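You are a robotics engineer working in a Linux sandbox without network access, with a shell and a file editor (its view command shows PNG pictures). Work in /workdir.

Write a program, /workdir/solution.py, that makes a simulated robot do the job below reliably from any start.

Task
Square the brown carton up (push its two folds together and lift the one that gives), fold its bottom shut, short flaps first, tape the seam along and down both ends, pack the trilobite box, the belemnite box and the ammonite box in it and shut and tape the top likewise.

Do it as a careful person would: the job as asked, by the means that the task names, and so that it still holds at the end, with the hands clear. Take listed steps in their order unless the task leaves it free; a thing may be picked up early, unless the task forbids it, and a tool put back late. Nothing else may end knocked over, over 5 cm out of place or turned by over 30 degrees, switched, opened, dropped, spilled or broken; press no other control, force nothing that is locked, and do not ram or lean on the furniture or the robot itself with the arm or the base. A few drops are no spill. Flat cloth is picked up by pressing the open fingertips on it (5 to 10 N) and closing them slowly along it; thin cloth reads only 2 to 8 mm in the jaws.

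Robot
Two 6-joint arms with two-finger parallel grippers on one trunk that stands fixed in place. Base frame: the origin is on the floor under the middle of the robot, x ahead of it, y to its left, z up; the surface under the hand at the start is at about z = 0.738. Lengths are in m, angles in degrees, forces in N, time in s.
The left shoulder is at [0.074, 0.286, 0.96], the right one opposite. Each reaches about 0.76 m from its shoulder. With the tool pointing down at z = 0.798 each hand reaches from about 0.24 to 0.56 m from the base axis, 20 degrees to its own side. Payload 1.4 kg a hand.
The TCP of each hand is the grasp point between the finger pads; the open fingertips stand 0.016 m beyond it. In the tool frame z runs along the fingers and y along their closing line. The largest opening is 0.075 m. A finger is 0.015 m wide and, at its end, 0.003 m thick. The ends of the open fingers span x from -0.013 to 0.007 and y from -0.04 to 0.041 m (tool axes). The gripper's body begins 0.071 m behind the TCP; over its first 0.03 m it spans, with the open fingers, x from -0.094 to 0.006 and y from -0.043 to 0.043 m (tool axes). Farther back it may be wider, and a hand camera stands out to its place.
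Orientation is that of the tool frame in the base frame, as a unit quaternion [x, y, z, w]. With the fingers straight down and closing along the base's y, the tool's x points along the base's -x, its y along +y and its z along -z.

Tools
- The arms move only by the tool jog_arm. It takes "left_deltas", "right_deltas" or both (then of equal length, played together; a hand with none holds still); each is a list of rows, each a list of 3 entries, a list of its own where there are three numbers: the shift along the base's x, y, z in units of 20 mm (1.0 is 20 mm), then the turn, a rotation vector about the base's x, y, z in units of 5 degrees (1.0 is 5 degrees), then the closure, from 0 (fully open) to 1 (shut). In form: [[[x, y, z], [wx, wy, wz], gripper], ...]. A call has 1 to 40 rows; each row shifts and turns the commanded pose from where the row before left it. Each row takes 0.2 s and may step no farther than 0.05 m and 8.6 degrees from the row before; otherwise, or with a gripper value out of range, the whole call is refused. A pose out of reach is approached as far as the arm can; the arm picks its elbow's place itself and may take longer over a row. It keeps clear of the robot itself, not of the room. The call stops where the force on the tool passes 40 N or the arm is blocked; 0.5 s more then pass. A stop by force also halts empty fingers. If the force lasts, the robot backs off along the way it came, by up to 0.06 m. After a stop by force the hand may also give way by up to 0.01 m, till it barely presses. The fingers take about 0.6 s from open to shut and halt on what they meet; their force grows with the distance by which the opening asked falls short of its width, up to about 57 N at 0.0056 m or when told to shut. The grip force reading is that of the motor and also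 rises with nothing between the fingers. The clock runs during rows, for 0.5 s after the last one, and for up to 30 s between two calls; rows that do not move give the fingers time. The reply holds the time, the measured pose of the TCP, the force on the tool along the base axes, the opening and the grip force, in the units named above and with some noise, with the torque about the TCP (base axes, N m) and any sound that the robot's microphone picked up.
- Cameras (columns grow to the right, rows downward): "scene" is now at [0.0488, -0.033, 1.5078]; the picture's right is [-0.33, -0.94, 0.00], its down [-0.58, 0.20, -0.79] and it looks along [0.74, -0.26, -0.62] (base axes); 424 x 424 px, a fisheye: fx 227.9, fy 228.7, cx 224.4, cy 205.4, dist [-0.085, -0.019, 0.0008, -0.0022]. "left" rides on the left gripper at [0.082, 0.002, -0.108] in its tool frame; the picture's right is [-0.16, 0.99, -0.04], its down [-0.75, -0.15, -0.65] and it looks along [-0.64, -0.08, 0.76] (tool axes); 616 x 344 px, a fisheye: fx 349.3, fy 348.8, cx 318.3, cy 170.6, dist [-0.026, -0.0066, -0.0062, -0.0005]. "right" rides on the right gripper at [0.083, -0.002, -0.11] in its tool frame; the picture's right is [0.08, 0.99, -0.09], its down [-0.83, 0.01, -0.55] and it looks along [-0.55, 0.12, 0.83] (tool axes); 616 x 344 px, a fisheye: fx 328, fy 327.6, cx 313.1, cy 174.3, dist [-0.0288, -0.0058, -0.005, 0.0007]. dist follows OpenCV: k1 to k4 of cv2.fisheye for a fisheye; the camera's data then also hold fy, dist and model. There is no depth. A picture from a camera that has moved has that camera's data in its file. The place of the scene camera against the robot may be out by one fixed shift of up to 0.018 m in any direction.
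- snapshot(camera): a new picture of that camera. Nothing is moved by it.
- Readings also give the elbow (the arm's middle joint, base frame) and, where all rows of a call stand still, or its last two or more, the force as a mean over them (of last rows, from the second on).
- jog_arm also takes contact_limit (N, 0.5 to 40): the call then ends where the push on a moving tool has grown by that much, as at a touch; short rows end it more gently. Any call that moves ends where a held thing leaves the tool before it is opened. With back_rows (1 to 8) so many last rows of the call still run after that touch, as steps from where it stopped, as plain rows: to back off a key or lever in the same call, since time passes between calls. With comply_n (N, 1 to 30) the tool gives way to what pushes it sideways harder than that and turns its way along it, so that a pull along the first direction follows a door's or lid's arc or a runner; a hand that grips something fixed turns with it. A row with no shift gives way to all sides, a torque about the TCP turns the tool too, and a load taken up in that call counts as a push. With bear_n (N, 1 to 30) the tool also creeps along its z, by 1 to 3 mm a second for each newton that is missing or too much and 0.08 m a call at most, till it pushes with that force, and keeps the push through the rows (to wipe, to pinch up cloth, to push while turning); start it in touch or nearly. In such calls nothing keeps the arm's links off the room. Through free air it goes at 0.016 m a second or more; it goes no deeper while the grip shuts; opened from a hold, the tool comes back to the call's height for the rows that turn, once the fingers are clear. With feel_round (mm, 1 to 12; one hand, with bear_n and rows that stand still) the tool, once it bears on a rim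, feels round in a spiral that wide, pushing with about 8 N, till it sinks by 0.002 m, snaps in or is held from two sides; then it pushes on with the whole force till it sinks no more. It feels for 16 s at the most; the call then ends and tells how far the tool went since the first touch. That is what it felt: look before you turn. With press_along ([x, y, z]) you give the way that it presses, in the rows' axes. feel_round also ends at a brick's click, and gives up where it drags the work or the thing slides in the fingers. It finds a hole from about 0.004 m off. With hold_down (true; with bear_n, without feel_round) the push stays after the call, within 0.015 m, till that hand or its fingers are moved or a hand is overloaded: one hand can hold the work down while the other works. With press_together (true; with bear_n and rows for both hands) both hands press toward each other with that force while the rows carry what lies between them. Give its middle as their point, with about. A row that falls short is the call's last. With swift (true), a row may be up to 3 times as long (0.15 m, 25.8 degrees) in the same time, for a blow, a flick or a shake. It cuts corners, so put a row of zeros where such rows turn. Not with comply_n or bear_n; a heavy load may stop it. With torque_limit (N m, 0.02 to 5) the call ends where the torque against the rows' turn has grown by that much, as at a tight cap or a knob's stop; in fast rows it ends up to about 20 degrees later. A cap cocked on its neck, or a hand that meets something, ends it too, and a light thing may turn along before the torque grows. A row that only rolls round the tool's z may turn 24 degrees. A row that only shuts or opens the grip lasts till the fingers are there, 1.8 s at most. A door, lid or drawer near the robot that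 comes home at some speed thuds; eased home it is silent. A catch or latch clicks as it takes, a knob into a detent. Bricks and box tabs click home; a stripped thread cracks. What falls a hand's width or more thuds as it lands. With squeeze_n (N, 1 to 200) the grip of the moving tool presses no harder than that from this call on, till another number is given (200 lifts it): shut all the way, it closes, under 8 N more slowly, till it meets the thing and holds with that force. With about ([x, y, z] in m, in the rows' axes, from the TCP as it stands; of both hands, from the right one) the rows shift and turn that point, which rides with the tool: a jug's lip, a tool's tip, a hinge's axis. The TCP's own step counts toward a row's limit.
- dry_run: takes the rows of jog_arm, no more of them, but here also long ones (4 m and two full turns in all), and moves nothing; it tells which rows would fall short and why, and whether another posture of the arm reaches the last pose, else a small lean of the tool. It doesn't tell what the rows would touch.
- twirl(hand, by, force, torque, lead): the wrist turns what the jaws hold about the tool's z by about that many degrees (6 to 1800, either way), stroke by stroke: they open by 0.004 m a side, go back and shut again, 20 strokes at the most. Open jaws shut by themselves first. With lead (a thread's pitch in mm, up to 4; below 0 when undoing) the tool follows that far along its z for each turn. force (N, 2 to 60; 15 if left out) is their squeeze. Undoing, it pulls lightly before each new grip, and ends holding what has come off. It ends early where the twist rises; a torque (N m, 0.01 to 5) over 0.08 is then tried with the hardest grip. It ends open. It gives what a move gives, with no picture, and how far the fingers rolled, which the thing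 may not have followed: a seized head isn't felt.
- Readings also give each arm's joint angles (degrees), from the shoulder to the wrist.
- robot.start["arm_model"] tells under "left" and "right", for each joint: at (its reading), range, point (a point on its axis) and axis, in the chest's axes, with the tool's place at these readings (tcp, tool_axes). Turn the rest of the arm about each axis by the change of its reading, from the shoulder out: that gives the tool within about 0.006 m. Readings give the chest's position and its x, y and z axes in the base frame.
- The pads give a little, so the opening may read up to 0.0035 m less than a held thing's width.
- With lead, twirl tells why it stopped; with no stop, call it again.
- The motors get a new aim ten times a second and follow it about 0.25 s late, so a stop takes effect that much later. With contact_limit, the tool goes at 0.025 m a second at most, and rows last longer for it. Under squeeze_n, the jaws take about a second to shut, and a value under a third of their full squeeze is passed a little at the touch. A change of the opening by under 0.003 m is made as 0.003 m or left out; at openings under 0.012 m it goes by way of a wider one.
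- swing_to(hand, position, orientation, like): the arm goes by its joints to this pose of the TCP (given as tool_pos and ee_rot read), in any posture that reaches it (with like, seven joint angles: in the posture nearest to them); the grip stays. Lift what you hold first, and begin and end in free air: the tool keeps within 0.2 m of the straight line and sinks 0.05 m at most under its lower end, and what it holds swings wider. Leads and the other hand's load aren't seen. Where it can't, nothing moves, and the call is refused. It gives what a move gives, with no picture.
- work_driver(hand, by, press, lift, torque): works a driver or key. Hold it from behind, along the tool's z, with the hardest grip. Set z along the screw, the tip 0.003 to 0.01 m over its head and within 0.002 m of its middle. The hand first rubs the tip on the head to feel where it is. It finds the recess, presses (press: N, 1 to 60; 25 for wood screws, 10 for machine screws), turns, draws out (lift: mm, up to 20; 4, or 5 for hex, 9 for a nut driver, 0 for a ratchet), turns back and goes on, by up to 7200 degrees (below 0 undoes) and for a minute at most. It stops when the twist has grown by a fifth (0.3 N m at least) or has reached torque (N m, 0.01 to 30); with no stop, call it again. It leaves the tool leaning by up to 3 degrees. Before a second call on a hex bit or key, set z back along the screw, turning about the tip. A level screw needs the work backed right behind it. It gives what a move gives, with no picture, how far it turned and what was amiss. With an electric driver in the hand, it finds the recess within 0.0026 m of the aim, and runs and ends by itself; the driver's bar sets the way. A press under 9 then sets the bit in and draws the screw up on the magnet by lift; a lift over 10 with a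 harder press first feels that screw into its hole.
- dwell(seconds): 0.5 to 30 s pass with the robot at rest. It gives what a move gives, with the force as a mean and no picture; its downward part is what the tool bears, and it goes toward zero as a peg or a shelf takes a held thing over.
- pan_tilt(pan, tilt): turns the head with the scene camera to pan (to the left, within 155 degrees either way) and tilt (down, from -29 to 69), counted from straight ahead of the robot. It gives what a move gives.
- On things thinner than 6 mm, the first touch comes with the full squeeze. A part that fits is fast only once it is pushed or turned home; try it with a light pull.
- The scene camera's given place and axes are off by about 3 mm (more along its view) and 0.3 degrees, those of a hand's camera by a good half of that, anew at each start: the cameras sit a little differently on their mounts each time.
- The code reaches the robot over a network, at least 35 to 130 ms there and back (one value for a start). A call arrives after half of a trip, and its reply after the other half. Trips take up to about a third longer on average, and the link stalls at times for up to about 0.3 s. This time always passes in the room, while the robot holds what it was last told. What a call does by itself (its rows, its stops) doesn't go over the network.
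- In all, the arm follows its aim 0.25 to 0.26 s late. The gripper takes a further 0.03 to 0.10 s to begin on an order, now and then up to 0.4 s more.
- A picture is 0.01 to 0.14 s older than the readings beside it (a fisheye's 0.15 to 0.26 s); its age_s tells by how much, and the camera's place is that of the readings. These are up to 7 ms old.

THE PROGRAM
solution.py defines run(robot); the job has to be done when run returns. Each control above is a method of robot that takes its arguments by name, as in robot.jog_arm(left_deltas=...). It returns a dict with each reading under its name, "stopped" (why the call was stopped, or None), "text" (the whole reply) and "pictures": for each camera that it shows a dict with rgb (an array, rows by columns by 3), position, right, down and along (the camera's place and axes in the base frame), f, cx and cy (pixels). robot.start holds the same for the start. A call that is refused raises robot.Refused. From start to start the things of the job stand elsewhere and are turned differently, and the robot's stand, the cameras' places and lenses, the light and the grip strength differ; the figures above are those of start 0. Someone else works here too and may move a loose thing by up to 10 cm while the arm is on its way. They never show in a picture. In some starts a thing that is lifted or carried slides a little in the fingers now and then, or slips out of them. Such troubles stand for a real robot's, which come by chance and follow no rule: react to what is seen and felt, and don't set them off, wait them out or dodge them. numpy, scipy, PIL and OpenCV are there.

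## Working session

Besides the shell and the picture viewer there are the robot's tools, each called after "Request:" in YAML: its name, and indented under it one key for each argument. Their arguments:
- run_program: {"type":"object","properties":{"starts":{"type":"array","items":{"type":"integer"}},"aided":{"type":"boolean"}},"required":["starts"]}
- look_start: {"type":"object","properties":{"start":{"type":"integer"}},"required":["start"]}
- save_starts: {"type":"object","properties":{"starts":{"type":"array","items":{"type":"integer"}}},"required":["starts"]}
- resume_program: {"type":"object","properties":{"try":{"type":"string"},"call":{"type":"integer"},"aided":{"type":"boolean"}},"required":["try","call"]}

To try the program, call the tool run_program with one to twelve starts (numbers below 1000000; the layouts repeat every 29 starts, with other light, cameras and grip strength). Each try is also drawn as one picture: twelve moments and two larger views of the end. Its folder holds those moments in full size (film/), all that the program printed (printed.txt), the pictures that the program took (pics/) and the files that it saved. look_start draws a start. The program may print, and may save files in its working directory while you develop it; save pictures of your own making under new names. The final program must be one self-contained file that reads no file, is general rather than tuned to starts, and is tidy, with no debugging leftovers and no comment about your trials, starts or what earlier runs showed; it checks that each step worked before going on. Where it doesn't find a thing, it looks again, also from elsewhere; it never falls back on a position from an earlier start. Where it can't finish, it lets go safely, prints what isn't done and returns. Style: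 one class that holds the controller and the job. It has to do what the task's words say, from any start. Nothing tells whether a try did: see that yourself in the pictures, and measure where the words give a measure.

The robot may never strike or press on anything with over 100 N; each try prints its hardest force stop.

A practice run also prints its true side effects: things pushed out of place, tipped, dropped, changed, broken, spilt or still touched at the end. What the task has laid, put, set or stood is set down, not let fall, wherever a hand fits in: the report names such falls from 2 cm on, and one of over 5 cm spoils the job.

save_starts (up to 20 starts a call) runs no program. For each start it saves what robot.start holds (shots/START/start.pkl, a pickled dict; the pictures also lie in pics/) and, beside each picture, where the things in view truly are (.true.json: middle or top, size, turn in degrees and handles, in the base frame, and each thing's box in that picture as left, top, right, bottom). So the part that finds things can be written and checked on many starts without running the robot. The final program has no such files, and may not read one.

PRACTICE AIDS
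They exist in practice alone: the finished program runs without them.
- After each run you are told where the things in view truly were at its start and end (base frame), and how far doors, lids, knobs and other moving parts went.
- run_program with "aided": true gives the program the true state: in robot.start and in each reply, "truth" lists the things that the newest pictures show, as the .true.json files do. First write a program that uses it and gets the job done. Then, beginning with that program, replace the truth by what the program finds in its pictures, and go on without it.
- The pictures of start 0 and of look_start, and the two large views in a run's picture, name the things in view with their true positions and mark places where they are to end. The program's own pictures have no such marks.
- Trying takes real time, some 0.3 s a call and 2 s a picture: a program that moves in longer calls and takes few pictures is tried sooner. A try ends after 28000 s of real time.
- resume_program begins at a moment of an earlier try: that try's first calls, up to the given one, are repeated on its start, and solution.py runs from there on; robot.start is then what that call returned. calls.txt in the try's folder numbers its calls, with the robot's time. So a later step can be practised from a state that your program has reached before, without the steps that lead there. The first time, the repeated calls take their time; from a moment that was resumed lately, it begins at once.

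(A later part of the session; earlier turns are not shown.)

```bash
cd /workdir; cat src/p_tape.py
```

```text
    # ------------------------------------------------------------------ flaps

    def on_flap(self, face, angle, radius=FLAP, out=CARD):
        return at(self.carton, flap_point(self.form.rim, self.form.skew, face, angle, radius, out))

    def outward(self, face):
        return frame(self.carton)[1] @ wall(face, self.form.skew)[1]

    def set_flaps(self, **angles):
        self.set_carton(self.carton, flaps=tuple(angles.get(face, angle) for face, angle in zip(FACES, self.form.flaps)))

    def plan_short(self, face):
        """The axes with which the right fingers' backs lie on a short flap, so flat that they don't wedge the carton away."""
        sways = grid(range(-30, 31, 5), range(-40, 41, 5))
        axes = rot("z", heading(-self.outward(face)) + sways[:, 0]) @ rot("y", -17) @ rot("x", sways[:, 1]) @ rot("y", -129)
        ease = np.min([self.ease("right", p, axes, CORNER, carton=self.obstacles["carton"][2:4])
                       for p in (self.on_short(face, 0) + 0.03 * Z, self.on_short(face, 106, 0.052))], 0)
        return least(axes, np.abs(sways).sum(1) / 100 - ease)

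    def on_short(self, face, angle, radius=FLAP):
        return self.on_flap(face, angle, radius) + 0.008 * (face == "left") * self.outward("near")

    def press_short(self, face):
        """Press on a short flap's edge, bend it in past level and hold it there."""
        for _ in range(5):
            self.shove(self.spot, 0.018 if face == "left" else 0.05)
            self.rest("left", out=10)
            axes, first, self.closure["right"] = self.plan_short(face), self.form.flaps[face == "right"], 1.0
            self.travel({"right": (self.on_short(face, first) + 0.033 * Z, axes)}, BACK)
            if self.track() > 0.015:
                continue
            normal = self.outward(face)
            self.move("right", (self.on_short(face, first) + 0.003 * normal + 0.008 * Z, axes), point=BACK, step=0.012)
            self.move("right",
                      *[(self.on_short(face, angle), axes, -10 * Z - 2 * normal) for angle in (8, 15, 22) if angle > first],
                      *[(self.on_short(face, angle), axes, -4.5 / np.sin(np.radians(angle)) * Z) for angle in range(30, 73, 7)],
                      point=BACK)
            self.set_flaps(**{face: 65})
            self.track()
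            radius = np.clip(np.linalg.norm((self.aimed("right", CORNER)[0] - self.on_flap(face, 0, 0)) @ np.c_[normal, Z]),
                             0.044, 0.056)
            self.move("right", *[(self.on_short(face, angle, radius), axes, -5.5 * Z) for angle in range(80, 109, 7)],
                      point=CORNER)
            if self.miss("right", CORNER)[2] > 0.004:
                self.nudge("right", TCP, -9 * Z, CORNER)
            self.set_flaps(**{"right": 90, face: 90})
            if self.track() < 0.025 and self.miss("right", CORNER)[2] < 0.01:
                return
            self.release_short(face, 35)
        raise Trouble(f"the {face} flap doesn't fold")

    def release_short(self, face, rest):
        """Let a short flap spring back to about this angle."""
        axes = self.aim["right"][1]
        self.move("right", *[(self.on_short(face, angle, 0.05), axes) for angle in (95, 80, 65, 50)],
                  (self.on_short(face, 50, 0.05) + 0.07 * Z, axes), point=CORNER)
        self.set_flaps(**{"right": 60, face: rest})
        self.track()

    def long_pose(self, face, angle, lean, depth=0.016):
        """The fingertips' place and the axes of a hand that holds a long flap by its left edge."""
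        along, up = frame(self.carton)[1][:, 1], unit(self.on_flap(face, angle) - self.on_flap(face, angle, 0))
        return (self.on_flap(face, angle, 0.06, CARD / 2) + (LONG / 2 - 0.004 - depth) * along,
                np.c_[-up, np.cross(along, up), -along] @ rot("y", lean))

    def plan_long(self, face):
        leans, far = np.arange(-20, 31, 3), face == "far"
        ease = np.min([self.ease("left", *self.long_pose(face, angle, leans, depth), carton=self.obstacles["carton"][2:2 + far],
                                 other=far and angle < 50 and self.aim["right"])
                       for angle, depth in ((0, -0.03), (0, 0.016), (38, -0.03), (38, 0.016), (55, 0.016), (70, 0.016))], 0)
        return least(leans, np.abs(leans - 15) / 150 - np.minimum(ease, 0.5 + ease / 4))

    def bend_long(self, face, lean, force, *angles):
        self.move("left", *[(*self.long_pose(face, angle, lean), -force * Z) for angle in angles], turn=4)
        self.set_flaps(**{face: angles[-1]})

    def crease_long(self, face):
        """Take a long flap by its left edge and bend it in half way; return the hand's lean."""
        for first in self.form.flaps[2 + (face == "far")] * np.array([1, 1, 0.5, 1, 0]):
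            lean, self.closure["left"] = self.plan_long(face), 0.45
            self.travel({"left": self.long_pose(face, first, lean, -0.03)})
            if self.track() > 0.015:
                continue
            self.move("left", self.long_pose(face, first, lean, -0.01), self.long_pose(face, first, lean), step=0.012)
            self.jaws("left", 0, squeeze_n=40)
            self.bend_long(face, lean, 8, *np.linspace(first, 42, 4))
            if self.width("left") > 0.0015:
                return lean
            self.jaws("left", 0.04)
            self.move("left", self.long_pose(face, 30, lean, -0.03))
            self.set_flaps(**{face: first})
        raise Trouble(f"the {face} flap doesn't fold")

    def shut_far(self):
        """Bend the far flap over the short ones with the left hand, and let the right hand take it over."""
        for _ in range(3):
            lean = self.crease_long("far")
            self.nudge("right", 0.095 * Z + 0.03 * self.outward("right"), point=CORNER, step=0.018)
            press = at(self.carton, 0.026, -0.06, self.form.rim + CARD)
            axes = self.stance("right", [press, press + 0.08 * Z], frame(self.carton)[1] @ squeeze_axes(1, 0, -20, 28, 20),
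                               carton=placed(self.carton, standing_carton(self.form.rim, [90, 90, 50, 90], 0)[2:3]))[0]
            self.travel({"right": (press + 0.08 * Z, axes)})
            self.bend_long("far", lean, 5, 54, 66, 80, 74)
            self.move("right", (press + 0.025 * Z, axes), (press + 0.012 * Z, axes, -5 * Z), step=0.012)
            self.bend_long("far", lean, 0, 74)
            self.jaws("left", 0.013)
            self.move("left", self.long_pose("far", 76, lean, -0.03), step=0.012)
            self.move("right", (press, axes, -9 * Z))
            self.set_flaps(far=90)
            if self.track() < 0.02 and abs(self.miss("right")[2]) < 0.009:
                return
            self.nudge("right", 0.02 * Z)
            self.set_flaps(far=35)
        raise Trouble("the far flap can't be held shut")

    def hold_flaps(self):
        """Press both long flaps shut with the open fingers of the left hand, one on either side of the seam."""
        def seam(x, z):
            return at(self.carton, x + trim, 0.055, self.form.rim + z)

        near, far = self.form.flaps[2:]
        aside, above, trim = -0.02 * (near < 90 <= far), 0.02 + FLAP * np.cos(np.radians(near)), 0.003
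        for force in (18, 18, 18, 15, 15, 12):
            axes = self.stance("left", [seam(0, 0.004), seam(aside, above)],
                               frame(self.carton)[1] @ squeeze_axes(-1, 10, 0, 52, -90),
                               carton=[], opening=OPENING)[0]
            self.closure["left"] = 0.4 * (far == 90)
            self.travel({"left": (seam(aside, above + 0.015), axes)})
            if self.track() > 0.015:
                continue
            self.move("left", (seam(aside - trim, 0.55 * above), axes),
                      (seam(aside / 4, 0.3 * above), axes, 70 * aside * self.outward("near") - 3 * Z), step=0.01)
            self.closure["left"] = 0.4
            pressed = self.move("left", (seam(0, 0.004), axes, -8 * Z), (seam(0, 0.004), axes, -force * Z), step=0.008)
            off = (self.pose("left", TIP)[0] - seam(-trim, -0.002)) @ frame(self.carton)[1]
            self.note("hold", off)
            if pressed and abs(off[0]) < 0.013 and abs(off[2]) < 0.012:
                return self.set_flaps(near=90, far=90)
            self.move("left", (seam(0, above), axes))
            trim = np.clip(trim - 0.6 * off[0], -0.02, 0.02)
        raise Trouble("the long flaps can't be held shut")

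    def fold_flaps(self):
        """Fold the upper flaps in, the short ones first, hand over hand. In the end the left hand holds them shut."""
        if self.form.flaps[3] > 0:
            self.set_flaps(far=45)
        else:
            self.press_short("right")
            self.release_short("right", 60)
            self.press_short("left")
            self.shut_far()
        lean = self.crease_long("near")
        self.bend_long("near", lean, 6, 54, 66, 80)
        creased = self.miss("left")[2] < 0.018
        self.bend_long("near", lean, 0.5, 60, 38)
        self.jaws("left", 0.02)
        self.move("left", self.long_pose("near", 38, lean, -0.03), step=0.015)
        if not creased:
            self.set_flaps(near=18)
            raise Trouble("something is in the near flap's way")
        self.set_carton(self.carton, skew=0.0)
        self.hold_flaps()
        if self.aim["right"][2].any():
            self.nudge("right", TCP)
            self.nudge("right", 0.06 * Z + 0.02 * self.outward("right"))

    # ------------------------------------------------------------------ the tape gun

    def pick_up(self, hand, name, widths, weight, centre, balls, squeeze):
        """Shut the fingers on a thing and take its weight; False if their opening doesn't fit it."""
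        opening, (p, axes) = self.width(hand), self.aimed(hand)
        if self.miss(hand)[2] < 0.015:
            self.settle(hand, tries=2)
            self.jaws(hand, 0, squeeze_n=squeeze)
        if not widths[0] < self.width(hand) < widths[1]:
            self.jaws(hand, opening)
            self.nudge(hand, 0.08 * Z)
            return False
        self.load[hand], self.cargo[hand] = (weight, (centre - p) @ axes), np.c_[(balls[:, :3] - p) @ axes, balls[:, 3]]
        self.taken[hand] = name, self.width(hand), (p, axes)
        del self.obstacles[name]
        return True

    def let_go(self, hand, opening):
        self.load[hand], self.cargo[hand] = (0.0, TCP), ()
        del self.taken[hand]
        self.nudge(hand, TCP)
        self.jaws(hand, opening)

    def put_down(self, hand, p, axes, point=TCP, away=Z):
        self.travel({hand: (p + 0.04 * Z, axes)}, point)
        self.move(hand, (p, axes), point=point, step=0.008)
        self.let_go(hand, 0.066)
        self.nudge(hand, 0.09 * away)

    def gun_pose(self, place, grip, above=0.0):
        """The pose for a grip; where the side plate is on top, the handle is taken farther back."""
        turn, spot = (rot("z", place[..., 3]), grip[..., :3] * [1, np.sign(self.face), 1]
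                      - 0.018 * X * (self.face < 0) * (grip[..., :1] < 0))
        return (place[..., :3] + (turn @ spot[..., None])[..., 0] + (GUN_HEIGHT + above) * Z,
                turn @ rot("x", grip[..., 4]) @ rot("y", grip[..., 3]) @ DOWN @ rot("z", np.sign(self.face) * grip[..., 5]))

    def gun_ease(self, places, grips):
        return np.min([self.ease("right", *self.gun_pose(places, grips, above), TCP, ("table", "clutter"), opening=0.05, gun=[])
                       for above in (0, 0.08)], 0)

    def gun_crowding(self, places):
        """How much the gun at these places is too near other things or off the felt."""
        balls, roll = (points @ RESTS[self.face][0].T * [1, 1, 0] + 0.02 * Z for points in (GUN_BALLS[:, :3], ring(ROLL, 0.055)))
        things = self.room(places, balls, "gun")[0]
        head, handle = (self.room(places, outline)[1] for outline in (np.vstack([roll, balls[-4:]]), balls[:4]))
        return lack(things, 0.04) + 2 * lack(things, 0.01) + lack(head, 0.02) + lack(handle, -0.03)

    def find_gun(self):
        """Look for the gun from the head, with the right arm out of the way; in doubt of how it rests, also from that hand."""
        for out in (105, 80, 10, 45):
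            self.rest("right", out=out)
            view = self.look()
            self.track(view)
            guesses = self.spot_stray_gun(view)
            if guesses:
                break
        else:
            raise Trouble("the tape gun isn't to be seen")
        self.set_gun(*guesses[0][1:])
        if any(face != self.face or apart(place - self.gun) > 0.03
               for score, place, face in guesses if score > guesses[0][0] - 0.2):
            self.closure["right"] = 0.0
            self.travel({"right": self.vantages("right", self.gun[:3], 1)[0]}, TCP)
            self.set_gun(*self.weigh_guns(self.look("right"), guesses)[0][1:])

    def check_gun(self, grip):
        """Look at the gun, from the open right hand if that can be done; False if it lies otherwise than it was thought to."""
        before, face, self.closure["right"] = self.gun, self.face, 0.1
        if face == 1:
            p, axes = self.gun_pose(before, grip, 0.1)
            self.travel({"right": (np.r_[(at(before, -0.03 * X) - axes @ (CAMERA + 0.22 * GAZE))[:2], p[2]], axes)}, TCP)
            place, score = self.spot_hub(self.look("right"))
            self.note("hub", place, score)
            self.set_gun(place if score > 0.55 else before, 1)
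        if face != 1 or score <= 0.55:
            self.find_gun()
        return self.face == face and apart(self.gun - before) < 0.03

    def grip_gun(self, widths):
        """Shut the fingers on the gun and lift it; False if their opening doesn't fit."""
        turn, height = RESTS[self.face]
        middle = self.gun + [0, 0, height, 0]
        if not self.pick_up("right", "gun", widths, GUN_WEIGHT, at(middle, 0.03 * turn[:, 0]),
                            np.c_[at(middle, GUN_BALLS[:, :3] @ turn.T), GUN_BALLS[:, 3]], 200):
            return False
        self.gun_home = self.gun if self.gun_home is None else self.gun_home
        self.nudge("right", 0.04 * Z, step=0.012)
        return True

    def take_gun(self, grip):
        """Look at the gun and pick it up; False if that didn't work."""
        if self.check_gun(grip):
            self.travel({"right": self.gun_pose(self.gun, grip, 0.07)}, TCP)
            self.move("right", self.gun_pose(self.gun, grip), point=TCP, step=0.018)
            if self.grip_gun((0.015, 0.028)):
                return True
            self.find_gun()
        return False

    def put_gun(self, place, grip):
        self.put_down("right", *self.gun_pose(place, grip))
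        self.set_gun(place, self.face)

    def plan_carry(self, target):
        """The grip and the place with which the gun gets nearest to a target in one go, and their ease."""
        shares = grid(np.linspace(1, 0.2, 5), np.linspace(1, 0, 5))
        places = self.gun + shares[:, [0, 0, 0, 1]] * np.r_[(target - self.gun)[:3], wrap(target[3] - self.gun[3])]
        ease = np.minimum(self.gun_ease(self.gun, CARRYING), self.gun_ease(places[:, None], CARRYING))
        cost = 8 * lack(ease, 0.1) + (4 * self.gun_crowding(places) * (shares.min(1) < 1) - shares.mean(1))[:, None]
        where, which = np.unravel_index(cost.argmin(), cost.shape)
        return CARRYING[which], places[where], ease[where, which]

    def move_gun(self, target):
        """Bring the lying gun nearer to a place; True if it is then seen to lie there."""
        grip, place, ease = self.plan_carry(target)
        if ease > -0.1:
            if self.take_gun(grip):
                self.put_gun(place, grip)
                return apart(place - target) < 0.025 and self.check_gun(grip)
        else:
            self.drag_gun()
        return False

    def easiest(self, grips):
        return grips[np.argsort(lack(self.gun_ease(self.gun, grips), 0.6) + np.abs(grips[:, 3:5]) @ [0.001, 0.005])[:8]]

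    def reach_gun(self, grip, ease, opening):
        """Bring the open fingers round the gun."""
        if ease < -0.4:
            raise Trouble("the tape gun is out of reach")
        (p, axes), self.closure["right"] = self.gun_pose(self.gun, grip), 1 - opening / OPENING
        self.travel({"right": (p + 0.02 * Z - 0.05 * axes[:, 2], axes)}, TCP)
        self.move("right", (p, axes), point=TCP, step=0.015)

    def trail(self, ways):
        """The places that the gun comes to as it trails behind its roller along these ways."""
        rollers, middles = at(self.gun, ROLLER * [1, self.face, 1]) + ways, [self.gun[:3] + ways[0]]
        for roller in rollers[1:]:
            middles.append(roller + unit(middles[-1] - roller) * np.linalg.norm(ROLLER))
        bearings = np.degrees(np.arctan2(*(rollers - middles).T[1::-1]).T)
        return np.dstack([middles, self.gun[3] + bearings - bearings[0]])

    def plan_drag(self):
        """The grip and the way, round the other things, that drag the gun in front of the right arm, and their ease."""
        grips, head = self.easiest(DRAGGING), frame(self.gun)[1][:, 0]
        ways = np.hstack([np.linspace(0, 1, 7)[:, None, None] * ring(TCP, 0.22, 24)
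                          + np.outer([0, 1, 1, 0.9, 0.7, 0.4, 0], bow * head)[:, None] for bow in (0, 0.07, -0.07)])
        places = self.gun + ways @ np.eye(3, 4)
        ease = np.minimum.accumulate(self.gun_ease(places[:, :, None], grips))
        held, trailed = (0.4 * np.cumsum([self.gun_crowding(row) for row in way], 0)
                         + np.linalg.norm(way[..., :2] - HANDY, axis=-1) for way in (places, self.trail(ways)))
        cost = 2 * lack(ease, 0.6) + np.abs(grips[:, 4]) / 300 + np.where(grips[:, 0] < 0, held[..., None], trailed[..., None])
        cost[0] = np.inf
        last, way, which = np.unravel_index(cost.argmin(), cost.shape)
        return grips[which], places[:last + 1, way], ease[last, way, which]

    def drag_gun(self):
        """Take hold of the lying gun where the hand can, and drag it nearer. Fingers that are tilted much only hook it."""
        grip, way, ease = self.plan_drag()
        opening = OPENING - 0.0003 * abs(grip[4])
        self.reach_gun(grip, ease, opening)
        self.jaws("right", 0.012 if abs(grip[4]) < 30 else 0.044, squeeze_n=15)
        pulls = 2.7 * unit(np.gradient(way[:, :3], axis=0)) - Z
        self.move("right", *[(*self.gun_pose(place, grip), pull) for place, pull in zip(way, pulls)], point=TCP, step=0.012)
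        self.nudge("right", TCP)
        self.jaws("right", opening)
        self.nudge("right", 0.03 * Z - 0.05 * self.aim["right"][1][:, 2])
        self.set_gun(way[-1], self.face)
        self.find_gun()

    def plan_laying(self):
        """A grip on the top of the standing gun's roll, the place and the tilted grip that lay it down, and their ease."""
        turn = RESTS[self.face][0]
        grips = self.easiest(grid([turn[0] @ ROLL], [0], [0.068], range(-40, 41, 10), range(-20, 21, 10), (0, 180)))
        tilted = grips * [1, 0, 0, 1, 0, 1] + np.array([[[0, 0, 0.056, 0, tilt, 0]] for tilt in (-50, 50)])
        places = self.places(0.04, range(0, 360, 20), HANDY, 0.1)
        things, felt = self.room(places, np.vstack([border(0.15, 0.07, 0.02), [0.02 * Z]]), "gun")
        ease = np.minimum(self.gun_ease(self.gun, grips), self.gun_ease(places[:, None, None], tilted))
        cost = (2 * lack(ease, 0.5) + np.abs(grips[:, 3:5]) @ [0.002, 0.01] + [[0], [0.3]]
                + (8 * lack(things, 0.04) + 8 * lack(felt, 0.02)
                   - 0.2 * rot("z", places[:, 3])[:, 0] @ turn[:, 0])[:, None, None])
        where, side, which = np.unravel_index(cost.argmin(), cost.shape)
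        return grips[which], places[where], tilted[side, which], ease[where, side, which]

    def lay_gun(self):
        """Lift a gun that stands on its rim by its roll, and lay it down."""
        grip, place, tilted, ease = self.plan_laying()
        self.reach_gun(grip, ease, OPENING)
        if self.grip_gun((0.04, 0.066)):
            p, axes = self.gun_pose(place, tilted)
            self.put_down("right", p, axes, away=-axes[:, 2])
            self.set_gun(place, 1)
        self.find_gun()

    def hoist(self, place, roll):
        turn = rot("z", place[..., 3])
        return [(place[..., :3] + turn @ [along, HANDLE[1] * self.face, GUN_HEIGHT + above],
                 turn @ rot("y", lean) @ DOWN @ rot("z", roll))
                for along, above, lean in HOIST]

    def turning_place(self):
        places = self.places(0.02, range(0, 91, 10), self.parking, 0.1)
        things, felt = self.room(places, np.vstack([border(0.15, 0.06, 0.02), [0.02 * Z]]), "gun")
        ease = np.min([self.ease("right", *pose, TCP, gun=[]) for roll in (0, 180) for pose in self.hoist(places, roll)], 0)
        return least(places, 8 * lack(things, 0.03) + 5 * lack(felt, 0.01) + lack(ease, 0.6))

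    def turn_gun_over(self):
        """Raise the handle in a light grip till it is in line with the fingers, roll it by half a turn and lower it again."""
        up, down = self.hoist(self.gun, 0), self.hoist(self.gun, 180)[::-1]
        self.move("right", up[1], up[0], point=TCP, step=0.018)
        if self.pick_up("right", "gun", (0.015, 0.03), GUN_WEIGHT / 2, up[0][0], np.zeros((0, 4)), 12):
            self.move("right", *up[1:], point=TCP, step=0.015)
            self.jaws("right", 0, squeeze_n=200)
            p, axes = up[-1][0] + 0.04 * Z, up[-1][1]
            way = max((-90, 90), key=lambda roll: self.margin("right", p, axes @ rot("z", roll)))
            self.move("right", *[(p, axes @ rot("z", roll)) for roll in (0, way, 180)], down[0], point=TCP, step=0.015)
            self.jaws("right", 0, squeeze_n=12)
            self.move("right", *down[1:], point=TCP, step=0.015)
            self.let_go("right", 0.066)
            self.nudge("right", 0.09 * Z)
            self.set_gun(np.r_[at(self.gun, 2 * self.face * HANDLE[1] * Y), self.gun[3]], -self.face)
        self.find_gun()

    def make_room(self):
        """Choose the carton's spot and lay the gun out of its way, turned so that the hand can take it for taping."""
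        self.spot = self.choose_spot()
        places, flat_spot = self.places(0.02, range(10, 81, 10), self.gun, 0.25), self.flat_place("gun")
        busy = [box for place in (self.carton, flat_spot)
                for box in placed(place, FLAT + [(-0.22 * Y, np.eye(3), np.array([0.08, 0.05, 0.1]))])]
        busy += placed(self.spot, [(-0.08 * Y, np.eye(3), np.array([0.13, 0.16, 0.1]))])
        clear = np.min([box_distance(at_all(places, GUN_BALLS[:, :3]), box) - GUN_BALLS[:, 3] for box in busy], (0, 2))
        ease = np.minimum(self.gun_ease(places, TAPING), self.gun_ease(places, CARRYING[0]))
        self.parking = least(places, np.linalg.norm((places - self.gun) * [1, 1, 0, 0.001], axis=1)
                             + lack(ease, 0.5) + 3 * lack(ease, 0.2)
                             + 8 * self.gun_crowding(places) + 4 * lack(clear, 0.02))
        self.carry_gun(self.parking)

    def carry_gun(self, place):
        """Bring the gun to a place, lying on its proper face, also after a fall. A sighting that led nowhere is doubted."""
        for _ in range(20):
            if "gun" not in self.obstacles:
                self.find_gun()
            sighting = self.gun, self.face
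            with suppress(Slip):
                if self.face > 1:
                    self.lay_gun()
                elif self.face < 0:
                    if self.move_gun(self.turning_place()):
                        self.turn_gun_over()
                elif self.move_gun(place):
                    return self.doubted.clear()
                self.doubted.append(sighting)
        raise Trouble("the tape gun can't be brought to its place")

    def roller_pose(self, x, y, z, pitch=90, push=TCP):
        """The roller's place by the carton's rim, the right hand's axes and its push."""
        return (at(self.carton, x, y, self.form.rim + z),
                rot("z", self.carton[3] - 90) @ rot("y", pitch) @ rot("x", 90) @ TAPING_AXES,
                frame(self.carton)[1] @ push)

    def roll(self, *stops, step=0.008):
        """Lead the gun's roller through these stops; True if tape is heard coming off the roll."""
        self.move("right", *[self.roller_pose(*stop) for stop in stops], point=NOSE, step=step, turn=3)
        return "rip" in str(self.reading.get("heard"))

    def roller_place(self):
        """Where the roller is in the carton's frame. The carton may have given way to it."""
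        self.track()
        return (self.pose("right", NOSE)[0] - at(self.carton, 0, 0, self.form.rim)) @ frame(self.carton)[1]

    def tape_wall(self):
        """Roll tape up the right end; return how far aside the roller has to be aimed, and where the top begins."""
        for aside in (0, -0.014, 0.014, -0.028):
            self.roll((aside, -0.13, -0.052), step=0.015)
            self.settle("right", point=NOSE, within=0.003)
            ripped = self.roll(*[(aside, -0.116, -0.052, 90, 6.5 * Y)] * 2, step=0.006)
            x = aside + np.clip(0.7 * self.miss("right", NOSE) @ self.outward("near"), -0.008, 0.008)
            self.track()
            if self.roll((x, -0.116, -0.028, 90, 6.5 * Y), step=0.006) or ripped:
                edge = np.clip(self.roller_place()[1] + 0.019, -0.105, -0.085)
                self.roll((x, -0.116, -0.004, 90, 6.5 * Y), step=0.004)
                return aside, edge
        return None

    def tape_top(self, aside, edge):
        """Roll tape from the right end to past the middle of the seam, and pull the gun back so that it cuts."""
        self.roll((aside, -0.118, 0.005), (aside, -0.118, 0.03), step=0.012)
        for edge in edge + np.array([0, 0.012, 0.024]):
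            self.track()
            self.roll((aside, edge, 0.03, 85), step=0.012)
            self.settle("right", point=NOSE, within=0.003)
            self.roll((aside, edge, 0.016, 85, -7 * Z), step=0.005)
            miss = self.miss("right", NOSE) @ frame(self.carton)[1]
            if miss[2] > -0.018:
                break
            self.roll((aside, -0.125, 0.03, 85))
        x = aside - np.clip(0.7 * miss[0], -0.008, 0.008)
        ripped = self.roll((x, edge + 0.01, 0.016, 85, Y - 7 * Z), (x, 0.012, 0.016, 85, Y - 7 * Z), step=0.01)
        self.roll((x, 0.012, 0.016, 85), (x, 0.012, 0.03, 85), (x, -0.04, 0.13, 85), step=0.02)
        return ripped

    def lay_strip(self):
        """While the left hand holds the flaps down, tape up the right end and along the seam; True if both were heard."""
        self.travel({"right": self.roller_pose(0, -0.17, 0)[:2]}, NOSE)
        self.track()
        found = self.tape_wall()
        ripped = bool(found) and self.tape_top(*found)
        if not found:
            self.roll((0, -0.17, 0), step=0.015)
        self.peek("right")
        self.put_gun(self.parking, TAPING)
        return ripped

    def is_taped(self):
        """Whether the right hand's camera sees tape on the right end and along the right half of the seam."""
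        rim, self.closure["right"] = self.form.rim, 0.0
        self.travel({"right": (at(self.carton, 0.012, -0.18, rim + 0.08), squeeze_axes(1, self.carton[3], -10, 17, 90))})
        line = np.vstack([grid([0], [-LONG / 2 - CARD], rim - np.arange(0.001, 0.036, 0.004)),
                          grid([0], np.arange(-0.102, -0.01, 0.004), [rim + CARD])])
        view = self.look("right")
        stripes = [self.stripe(view, line + aside * X) for aside in (0, -0.008, 0.008)]
        self.note(max(stripes, key=lambda stripe: (stripe > TAPED).sum()))
        return any((stripe < TAPED).sum() < 3 and len(stripe) > 0.7 * len(line) for stripe in stripes)

    def release_flaps(self):
        self.nudge("left", TCP)
        self.nudge("left", 0.07 * Z)

    def tape_end(self, rest):
        """Lay a strip until it is seen to lie there, and let go of the flaps. Without that strip they rest at this angle."""
        ripped = 0
        for _ in range(8):
            if not self.aim["left"][2].any():
                self.set_flaps(near=rest, far=rest)
                self.shove(self.spot)
                self.rest("right")
                self.hold_flaps()
            held = self.carton
            with suppress(Slip):
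                if "gun" in self.obstacles and self.face == 1 and apart(self.gun - self.parking) < 0.06 and self.take_gun(TAPING):
                    ripped += self.lay_strip()
                    if ripped == 3 or self.is_taped():
                        return self.release_flaps()
                    continue
            self.carry_gun(self.parking)
            if apart(self.carton - held) > 0.02 or np.linalg.norm(self.miss("left")) > 0.02:
                self.release_flaps()
        raise Trouble("the tape doesn't stick")

    def tape_first_end(self):
        """Tape one end and half of the seam. The other end then counts as the right one, so that it is turned there."""
        self.tape_end(50)
        self.set_carton(self.carton - [0, 0, 0, 180])
```

```bash
cd /workdir; cat src/m_motion.py; cat src/a_head.py; cat dev/ed.py; cat dev/body_full.py; wc -l solution.py
```

```text
class Trouble(Exception):
    """A step could not be done."""


class Slip(Trouble):
    """A thing has slipped out of the fingers, or is gone from its place."""


class Packer:
    def __init__(self, robot):
        self.robot = robot
        self.reading = robot.start
        self.offset = {hand: np.zeros(6) for hand in SIDE}
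        self.shift = {hand: np.zeros(3) for hand in SIDE}
        self.load = {hand: (0.0, TCP) for hand in SIDE}
        self.closure = {hand: 0.0 for hand in SIDE}
        self.cargo = {hand: () for hand in SIDE}
        self.bracket = {hand: np.zeros(3) for hand in SIDE}
        self.obstacles = {"stand": BODY}
        self.sight, self.table, self.brown, self.light = np.zeros(3), 0.74, 0.35, 0.6
        self.form = Form("flat", UPENDED, (0, 0, 0, 0), 0.0)
        self.carton = self.gun = self.green = self.felt = self.bare = self.backdrop = None
        self.spot = self.parking = self.gun_home = None
        self.face, self.doubted, self.boxes, self.taken, self.slots = 1, [], {}, {}, list(SLOTS)
        self.sent, self.goal, self.slack, self.aim, self.barred = {}, {}, {}, {}, []
        for hand in SIDE:
            self.resync(hand)

    # ------------------------------------------------------------------ motion

    def call(self, name, **arguments):
        reply = getattr(self.robot, name)(**arguments)
        if "left_tool_pos" in reply:
            self.reading = reply
        return reply

    def joints(self, hand):
        return np.delete(np.array(self.reading[hand + "_joint angles"], float), 2)

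    def width(self, hand):
        return self.reading[hand + "_grip_width"]

    def torques(self, hand, q, push=TCP, point=TIP):
        """Joint torques from the arm's own weight, and from its load and its push at a point of the tool."""
        p, axes, points, hinges = forward(hand, q)
        centres = np.array([points[1:3].mean(0), points[2:4].mean(0), points[4], points[4] + 0.035 * axes[:, 2],
                            p + axes @ [-0.04, 0, -0.09]])
        weights = np.triu(np.ones((6, 6)))[:, 1:] * [12.8, 9.8, 4.4, 3.4, 7.4]
        own = np.cross(weights @ centres - weights.sum(1)[:, None] * points, -Z)
        weight, centre = self.load[hand]
        outer = np.cross(p + axes @ centre - points, -weight * Z) - np.cross(p + axes @ point - points, push)
        return (own * hinges).sum(1), (outer * hinges).sum(1)

    def true_pose(self, hand, q):
        p, axes = forward(hand, q + self.offset[hand] + FLEX * sum(self.torques(hand, q)))[:2]
        return p + self.shift[hand], axes

    def pose(self, hand, point=TCP):
        """Where a point of the tool truly is, and the tool's axes."""
        p, axes = self.true_pose(hand, self.joints(hand))
        return p + axes @ point, axes

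    def aimed(self, hand, point=TCP):
        p, axes = self.aim[hand][:2]
        return p + axes @ point, axes

    def resync(self, hand):
        self.sent[hand] = np.array(self.reading[hand + "_tool_pos"]), from_quaternion(self.reading[hand + "_ee_rot"])
        self.goal[hand], self.slack[hand] = self.joints(hand), np.zeros(6)
        self.aim[hand] = (*self.pose(hand), np.zeros(3), TIP)

    def recover(self, hand):
        """After a stop the commanded pose isn't known: command the pose in which the hand is."""
        self.resync(hand)
        try:
            self.call("swing_to", hand=hand, position=list(self.reading[hand + "_tool_pos"]),
                      orientation=list(self.reading[hand + "_ee_rot"]), like=list(self.reading[hand + "_joint angles"]))
        except self.robot.Refused:
            pass

    def margin(self, hand, p, axes, point=TCP):
        """Degrees left to the nearest joint limit in these poses."""
        return joint_margin(inverse(hand, p - axes @ point - self.shift[hand], axes) - self.offset[hand])

    def balls(self, hand, p, axes, opening):
        centres, radii = arm_balls(hand, p - self.shift[hand], axes, opening, self.cargo[hand])
        return centres + self.shift[hand], radii

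    def gaps(self, hand, p, axes, opening=0.0, other=False, touch=(), close=3, **instead):
        """The arm's room in these poses to the obstacles and the other arm. The fingertips may come closer, and touch some."""
        centres, radii = self.balls(hand, p, axes, opening)
        worth = np.clip(0.12 / np.linalg.norm(centres - (p + axes @ TIP)[..., None, :], axis=-1), 1, close)
        room = {}
        for name, boxes in {**self.obstacles, **instead}.items():
            if boxes:
                gaps = (np.min([box_distance(centres, box) for box in boxes], 0) - radii) * worth
                room[name] = gaps[..., 8 * (name in touch):].min(-1)
        if other:
            theirs, sizes = self.balls(MATE[hand], *other[:2], self.width(MATE[hand]))
            apart = (centres ** 2).sum(-1)[..., None] - 2 * centres @ theirs.T + (theirs ** 2).sum(-1)
            room["arm"] = (np.sqrt(np.abs(apart)) - radii[:, None] - sizes).min((-1, -2))
        return room

    def ease(self, hand, p, axes, point=TIP, touch=("table", "carton"), **more):
        """How comfortable poses are: below 0 they can't be taken, at 1 there is room to spare."""
        p = p - axes @ point
        axes = np.broadcast_to(axes, p.shape + (3,))
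        ease = np.minimum(self.margin(hand, p, axes) / 15, 1)
        able = ease > -0.5
        if able.any():
            room = np.min(list(self.gaps(hand, p[able], axes[able], touch=touch, **more).values()), 0)
            ease[able] = np.minimum(ease[able], room / 0.025)
        ease[~able] -= 5
        for position, turn in self.barred:
            ease -= 0.4 * (np.linalg.norm(p - position, axis=-1) < 0.09) * ((axes * turn).sum((-1, -2)) > 2.97)
        return ease

    def stance(self, hand, positions, liked, point=TIP, **more):
        """The tool axes, near those that are liked, in which all these positions are easiest; and that ease."""
        ease = self.ease(hand, np.array(positions)[:, None], TILTS @ liked, point, **more).min(0)
        best = np.argmax(np.minimum(ease, 0.25 + ease / 4) - TILTED / 70)
        return TILTS[best] @ liked, ease[best]

    def reachable(self, hand, p, axes, point):
        """The axes, tilted no more than need be, with which a point of the tool gets to a position."""
        for _ in range(25):
            if self.margin(hand, p, axes, point) > 1.5:
                break
            axes = least(NUDGES @ axes, -self.margin(hand, p, NUDGES @ axes, point))
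        return axes

    def wanted_joints(self, hand, aim):
        """The readings that belong to an aim, and how far the motors give under its forces."""
        q = inverse(hand, aim[0] - self.shift[hand], aim[1])
        own, outer = self.torques(hand, q, *aim[2:])
        return q - self.offset[hand] - FLEX * (own + outer), COMPLIANCE * outer

    def bows(self, hand, *ends):
        """Ever wider ways between two poses, by evenly turning joints, as positions and axes."""
        t, top = np.linspace(0, np.pi, 37)[:, None], max(p[2] for p, _ in ends)
        for level, rise, back in BOWS:
            lifted = [np.r_[p[:2], max(p[2], top + level)] for p, _ in ends]
            q0, q1 = (inverse(hand, p - self.shift[hand], end[1]) for p, end in zip(lifted, ends))
            plain, turns = map(np.array, zip(*[forward(hand, q)[:2] for q in q0 + (q1 - q0) * (1 - np.cos(t)) / 2]))
            bow = plain + self.shift[hand] + np.sin(t) * (rise * Z + back * unit((shoulder(hand) - plain) * [1, 1, 0]))
            path = np.vstack([np.linspace(ends[0][0], bow[0], 5, False), bow, np.linspace(bow[-1], ends[1][0], 6)[1:]])
            turns = np.vstack([[ends[0][1]] * 5, turns, [ends[1][1]] * 5])
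            yaw, bend = (inverse(hand, path - self.shift[hand], turns) - self.offset[hand]).T[[0, 3]]
            relief = np.minimum(0.7 * lack(np.max([*bend[[0, -1]], JOINT_HIGH[3] - 10]), bend), 40)
            yield path, rot("z", SIDE[hand] * yaw) @ rot("y", -relief) @ rot("z", -SIDE[hand] * yaw) @ turns

    def route(self, hand, p, axes, other):
        """Aims that lead to a pose in a bow that clears the obstacles."""
        opening, options = max(self.width(hand), (1 - self.closure[hand]) * OPENING), []
        for path, turns in self.bows(hand, self.aim[hand][:2], (p, axes)):
            room = np.array([*self.gaps(hand, path, turns, opening, other, close=1.4).values(),
                             self.margin(hand, path, turns) / 200 + 0.012])
            wanted = np.min([room[:, end, None] + np.linalg.norm(path - path[end], axis=1) / 8 for end in (0, -1)], 0)
            options.append(((np.minimum(wanted, 0.035) - room).max() + len(options) / 4000, path, turns))
            if options[-1][0] < 0.008:
                break
        _, path, turns = min(options, key=lambda option: option[0])
        q = inverse(hand, path - self.shift[hand], turns)
        spins = [np.linalg.norm(turn_of(b @ a.T)) for a, b in zip(turns, turns[1:])]
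        rows = np.max([np.linalg.norm(np.diff(path, axis=0), axis=1) * 175, spins, np.abs(np.diff(q, axis=0)).max(1)], 0)
        rows = np.r_[0, np.cumsum(rows + 1e-6)] / (5 if self.load[hand][0] else 6.7)
        t = np.linspace(0, 1, int(rows[-1]) + 3)[1:]
        q = np.transpose([np.interp((t - np.sin(2 * np.pi * t) / 25) * rows[-1], rows, joint) for joint in q.T])
        return [(p + self.shift[hand], axes, TCP, TIP) for p, axes in (forward(hand, row)[:2] for row in q)]

    def command(self, hand, aim):
        """The pose to send for an aim: past it by what the joints give and by their friction."""
        q, give = self.wanted_joints(hand, aim)
        goal = q - give / max(1, np.abs(give).max() / 18)
        change = goal - self.goal[hand]
        self.slack[hand] += np.minimum(np.abs(change) / 0.25, 1) * (np.sign(change) * FRICTION - self.slack[hand])
        self.goal[hand], self.aim[hand] = goal, aim
        return forward(hand, np.clip(goal + self.slack[hand], JOINT_LOW, JOINT_HIGH))[:2]

    def play(self, paths, **options):
        """Run the hands' aims together; False if the robot stopped short."""
        rows = {hand: [] for hand in paths}
        for i in range(max(map(len, paths.values()))):
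            steps = {}
            for hand, path in paths.items():
                p, axes = self.command(hand, path[min(i, len(path) - 1)])
                steps[hand] = (p - self.sent[hand][0]) / 0.02, turn_of(axes @ self.sent[hand][1].T) / 5
                self.sent[hand] = p, axes
            parts = int(max(max(np.linalg.norm(d) / 2.45, np.linalg.norm(w) / 1.69) for d, w in steps.values())) + 1
            for hand, (d, w) in steps.items():
                rows[hand] += [[(d / parts).tolist(), (w / parts).tolist(), float(self.closure[hand])]] * parts
        for i in range(0, len(rows[hand]), 40):
            reply = self.call("jog_arm", **{hand + "_deltas": rows[hand][i:i + 40] for hand in paths}, **options)
            short = SIDE if reply["stopped"] else paths if any("out of reach" in key for key in reply) else ()
            pressing = {hand: [self.aim[hand]] for hand in short if hand not in paths and self.aim[hand][2].any()}
            for hand in short:
                self.recover(hand)
            if pressing:
                self.play(pressing)
            for hand, (name, width, _) in self.taken.items():
                if self.width(hand) < 0.6 * width or "left the tool" in str(reply["stopped"]):
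                    self.let_go(hand, OPENING)
                    raise Slip(f"the {name} slips out of the fingers")
            if short:
                return False
        return True

    def sweep(self, stops, point=TIP, step=0.03, turn=6.0, **options):
        """Lead a point of each hand's tool straight through its (position, axes[, push]) stops, the hands in step."""
        paths = {hand: [self.aim[hand]] for hand in stops}
        for together in zip(*stops.values()):
            starts = [(p + axes @ point, axes, push) for p, axes, push, _ in (path[-1] for path in paths.values())]
            legs = np.array([[stop[0] - p, turn_of(stop[1] @ axes.T), (stop[2] if len(stop) > 2 else TCP) - push]
                             for stop, (p, axes, push) in zip(together, starts)])
            count = int((np.linalg.norm(legs, axis=-1) / [step, turn, 3]).max() - 1e-6) + 1
            for t in np.arange(1, count + 1) / count:
                for hand, (p, axes, push), (shift, spin, more) in zip(paths, starts, legs * t):
                    axes = self.reachable(hand, p + shift, turn_by(spin) @ axes, point)
                    paths[hand].append((p + shift - axes @ point, axes, push + more, point))
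        return self.play({hand: path[1:] for hand, path in paths.items()}, **options)

    def move(self, hand, *stops, **options):
        return self.sweep({hand: stops}, **options)

    def nudge(self, hand, by, push=TCP, point=TIP, **options):
        p, axes = self.aimed(hand, point)
        return self.move(hand, (p + by, axes, push), point=point, **options)

    def travel(self, goals, point=TIP):
        """Take a point of each hand's tool through free air to a position, with these axes."""
        goals = {hand: (p, self.reachable(hand, p, axes, point)) for hand, (p, axes) in goals.items()}
        shutting = [hand for hand in goals if hand not in self.taken and self.width(hand) > (1.15 - self.closure[hand]) * OPENING]
        if shutting:
            self.play({hand: [self.aim[hand]] for hand in shutting})
        for within in (0.018, 0.03, 0.03):
            paths = {hand: self.route(hand, p - axes @ point, axes, len(goals) == 1 and self.aim[MATE[hand]])
                     for hand, (p, axes) in goals.items()}
            if self.play(paths) and all(np.linalg.norm(self.miss(hand)) < within for hand in goals):
                return
            for hand in goals:
                self.recover(hand)
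                self.nudge(hand, 0.04 * Z)
        self.barred += goals.values()
        raise Trouble("the arm's way is blocked")

    def rest(self, *hands, out=35):
        """Take hands to the side, out of the scene camera's way."""
        self.travel({hand: (shoulder(hand) + rot("z", -out * SIDE[hand]) @ [0.27, 0, 0.03],
                            rot("z", -out * SIDE[hand]) @ rot("y", -15) @ DOWN) for hand in hands})

    def jaws(self, hand, opening, **options):
        self.closure[hand] = float(np.clip(1 - opening / OPENING, 0, 1))
        self.play({hand: [self.aim[hand]]}, **options)

    def miss(self, hand, point=TIP):
        return self.pose(hand, point)[0] - self.aimed(hand, point)[0]

    def settle(self, *hands, point=TIP, within=0.0015, tries=3):
        """Work off what friction leaves between aim and pose, in free air."""
        for _ in range(tries):
            late = [hand for hand in hands if np.linalg.norm(self.miss(hand, point)) > within]
            if not late:
                return
            for hand in late:
                error = self.wanted_joints(hand, self.aim[hand])[0] - self.joints(hand)
                slack = self.slack[hand]
                onward = np.where(error * slack > 0, slack + error * [1, 1, 1, 0.6, 0.6, 0.6], np.sign(error) * FRICTION * 0.8)
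                self.slack[hand] = np.where(np.abs(error) > [0.1, 0.1, 0.12, 0.2, 0.2, 0.4], np.clip(onward, -3, 3), slack)
            self.play({hand: [self.aim[hand]] for hand in late})

"""Square a flat carton up, fold and tape its bottom, pack three specimen boxes in it, and fold and tape its top.

The arms are soft and their readings are off, so they are first calibrated from their cameras' views of the flat carton.
From then on a model of the joints turns a wanted pose and push into a commanded pose, and the scene camera follows the
carton by its outline. A place is (x, y, z, heading) in the base frame; a shape is a list of boxes (centre, axes, half size).
Each seam gets two strips of tape that run up an end wall and overlap in the middle; the carton is turned between them.
"""
from collections import namedtuple
from contextlib import suppress
from functools import partial
from itertools import product

import cv2
import numpy as np
from scipy.optimize import least_squares

# The arms: lengths in m, angles in degrees, torques in N m.
SIDE = {"left": -1.0, "right": 1.0}
MATE = {"left": "right", "right": "left"}
UPPER_ARM, FOREARM, WRIST = 0.264, np.array([0.245, 0.0, 0.06]), 0.074
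HAND = np.array([0.044, 0.0, 0.1663])
JOINT_LOW = np.array([-120, -40, 28, -85, 8, -116.0])
JOINT_HIGH = np.array([120, 112, 170, 85, 172, 116.0])
COMPLIANCE = np.array([0.72, 0.72, 0.72, 5.7, 5.7, 5.7])
FLEX = np.array([0.0, 0.06, 0.15, 0.45, 0.9, 0.9])
FRICTION = np.array([0.45, 1.1, 0.75, 0.75, 0.8, 0.6])
TIP = np.array([-0.003, 0.0, 0.016])
TCP = np.zeros(3)
CAMERA, GAZE = np.array([[0.082, 0.0, -0.109], [-0.582, 0.0, 0.813]])
OPENING = 0.075
X, Y, Z = np.eye(3)


def rot(axis, degrees):
    """Rotation matrix (or an array of them) about a coordinate axis."""
    c, s = np.cos(np.radians(degrees)), np.sin(np.radians(degrees))
    i = "xyz".index(axis)
    j, k = (i + 1) % 3, (i + 2) % 3
    m = np.zeros(np.shape(degrees) + (3, 3))
    m[..., i, i], m[..., j, j], m[..., k, k], m[..., j, k], m[..., k, j] = 1, c, c, -s, s
    return m


DOWN = rot("y", 180)


def turn_by(vector):
    return cv2.Rodrigues(np.radians(np.asarray(vector, float)))[0]


def turn_of(matrix):
    return np.degrees(cv2.Rodrigues(matrix)[0].ravel())


def from_quaternion(q):
    length = np.linalg.norm(q[:3]) + 1e-12
    return turn_by(np.asarray(q[:3]) / length * np.degrees(2 * np.arctan2(length, q[3])))


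def unit(v):
    return np.asarray(v, float) / np.linalg.norm(v, axis=-1, keepdims=True)


def wrap(degrees, period=360):
    return (degrees + period / 2) % period - period / 2


def heading(v):
    return np.degrees(np.arctan2(v[1], v[0]))


def shoulder(hand):
    return np.array([0.06, -0.3 * SIDE[hand], 0.96])


def inverse(hand, p, axes):
    """Joint angles for tool poses."""
    side, fore = SIDE[hand], np.linalg.norm(FOREARM)
    w = p - axes @ HAND - shoulder(hand)
    yaw = np.degrees(np.arctan2(w[..., 1], w[..., 0]))
    m = rot("z", -yaw) @ axes @ rot("y", -90)
    pitch = np.arctan2(-m[..., 2, 0], m[..., 0, 0])
    r = np.hypot(w[..., 0], w[..., 1]) - 0.02 - WRIST * np.cos(pitch)
    z = w[..., 2] + WRIST * np.sin(pitch)
    cosine = (r * r + z * z - UPPER_ARM ** 2 - fore ** 2) / (2 * UPPER_ARM * fore)
    bend = np.arccos(np.clip(cosine, -1, 1)) - np.maximum(cosine - 1, 0)
    lift = np.degrees(np.arctan2(r, z) - np.arctan2(fore * np.sin(bend), UPPER_ARM + fore * np.cos(bend)))
    elbow = np.degrees(bend + np.arctan2(FOREARM[2], FOREARM[0]))
    return np.stack([side * yaw, lift, elbow, np.degrees(pitch) - lift - elbow + 90,
                     90 - side * np.degrees(np.arcsin(np.clip(m[..., 1, 0], -1, 1))),
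                     side * np.degrees(np.arctan2(-m[..., 1, 2], m[..., 1, 1]))], -1)


def forward(hand, q):
    """Tool position and axes, with a point on each joint and its axis."""
    side = SIDE[hand]
    plane = rot("z", side * q[0])
    wrist = plane @ rot("y", q[1] + q[2] + q[3] - 90)
    axes = wrist @ rot("z", -side * (q[4] - 90)) @ rot("x", side * q[5]) @ rot("y", 90)
    points = np.cumsum([shoulder(hand), 0.02 * plane[:, 0], plane @ rot("y", q[1]) @ Z * UPPER_ARM,
                        plane @ rot("y", q[1] + q[2] - 90) @ FOREARM, WRIST * wrist[:, 0], TCP], 0)
    hinges = np.array([side * Z, plane[:, 1], plane[:, 1], plane[:, 1], -side * wrist[:, 2], side * axes[:, 2]])
    return points[-1] + axes @ HAND, axes, points, hinges


def joint_margin(q):
    return np.minimum(q - JOINT_LOW, JOINT_HIGH - q).min(-1)


# Balls (x, y, z, radius in mm, tool axes) that fill a finger and the rest of a hand.
FINGER_BALLS = np.array([[-9, 1, 12, 3], [3, 1, 12, 3], [-22, 3, -5, 6], [1, 3, -5, 6], [-38, 7, -25, 10],
                         [-20, 7, -25, 10], [-2, 7, -25, 10], [-52, 11, -43, 13], [-28, 11, -43, 13],
                         [-4, 11, -43, 13], [-83, 12, -56, 12]]) / 1000
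HAND_BALLS = np.array([[x, y, -76, 15] for x in (-81, -44, -7) for y in (-31, 0, 31)]
                      + [[-44, 0, z, 31] for z in (-110, -140, -170)]
                      + [[x, 0, -124, 6] for x in (0, 25, 50)] + [[87, y, -120, 18] for y in (-8, 8)]) / 1000
STAND = (np.array([0.0, 0.0, 0.828]), np.eye(3), np.array([0.175, 0.46, 0.028]))
BODY = [STAND, (1.2 * Z, np.eye(3), np.array([0.105, 0.1, 0.36]))] + [
    (shoulder(hand), np.eye(3), np.array([0.052, 0.052, 0.09])) for hand in SIDE]


def arm_balls(hand, p, axes, opening=0.0, cargo=()):
    """Centres and radii of balls that fill the hand and the forearm in these poses; the fingertips come first."""
    q = inverse(hand, p, axes)
    finger = FINGER_BALLS + [0, opening / 2, 0, 0]
    balls = np.vstack([np.stack([finger, finger * [1, -1, 1, 1]], 1).reshape(-1, 4), HAND_BALLS, *cargo])
    plane = rot("z", SIDE[hand] * q[..., 0])
    link = plane @ rot("y", q[..., 1:4].sum(-1) - 90)
    knuckle = p - axes @ HAND
    wrist = knuckle - WRIST * link[..., 0]
    elbow = shoulder(hand) + 0.02 * plane[..., 0] + (plane @ rot("y", q[..., 1]))[..., 2] * UPPER_ARM
    arm = np.stack([knuckle + 0.06 * link[..., 2]] + [wrist + (elbow - wrist) * k for k in (0, 0.25, 0.5, 0.75, 1)], -2)
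    return (np.concatenate([p[..., None, :] + balls[:, :3] @ np.swapaxes(axes, -1, -2), arm], -2),
            np.r_[balls[:, 3], [0.04] * 6])


def box_distance(points, box):
    centre, axes, half = box
    d = np.abs((points - centre) @ axes) - half
    return np.linalg.norm(np.maximum(d, 0), axis=-1) + np.minimum(d.max(-1), 0)


def grid(*ranges):
    return np.stack(np.meshgrid(*ranges, indexing="ij"), -1).reshape(-1, len(ranges))


# Ways through the air: the level, against the higher end, to which both ends are first lifted; the bow upward and backward.
BOWS = [(-1, 0, 0), (-1, 0.03, 0), (-1, 0.06, 0), (-0.03, 0.03, 0), (-1, 0.1, 0), (-1, 0.06, 0.05), (0, 0.06, 0), (-1, 0.15, 0),
        (0.04, 0.04, 0), (-1, 0.15, 0.06), (0.04, 0.06, 0.06), (-1, 0.22, 0), (0.1, 0.04, 0), (-1, 0.22, 0.1), (0.16, 0.04, 0.04)]
# Small turns with their sizes, and a spread of the tool's orientations, from straight down to level.
TILTS, TILTED = map(np.array, zip(*[(turn_by(spin), np.linalg.norm(spin)) for spin in grid(*[range(-14, 15, 7)] * 3)]))
NUDGES = np.array([turn_by(spin) for spin in grid(*[(-1.5, 0, 1.5)] * 3)])
STANCES = np.array([rot("z", way) @ rot("y", lean) @ rot("z", roll - way) @ DOWN for lean in range(0, 91, 8)
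                    for way in np.arange(0, 360, 360 / int(1 + 40 * np.sin(np.radians(lean))))
                    for roll in range(0, 360, 15)])


def sub(f,a,b):
    f=find(f); s=open(f).read(); assert a in s,(f,a); open(f,'w').write(s.replace(a,b))
def between(f,a,b,new):
    f=find(f); s=open(f).read(); i=s.index(a); j=s.index(b,i+1) if b else len(s); open(f,'w').write(s[:i]+new+s[j:])
def find(f):
    import glob; return f if '/' in f else glob.glob(f'/workdir/src/{f}*')[0]
def add(f,new): open(find(f),'a').write(new)
def run(robot):
    Dev(robot).go()
2301 solution.py
```

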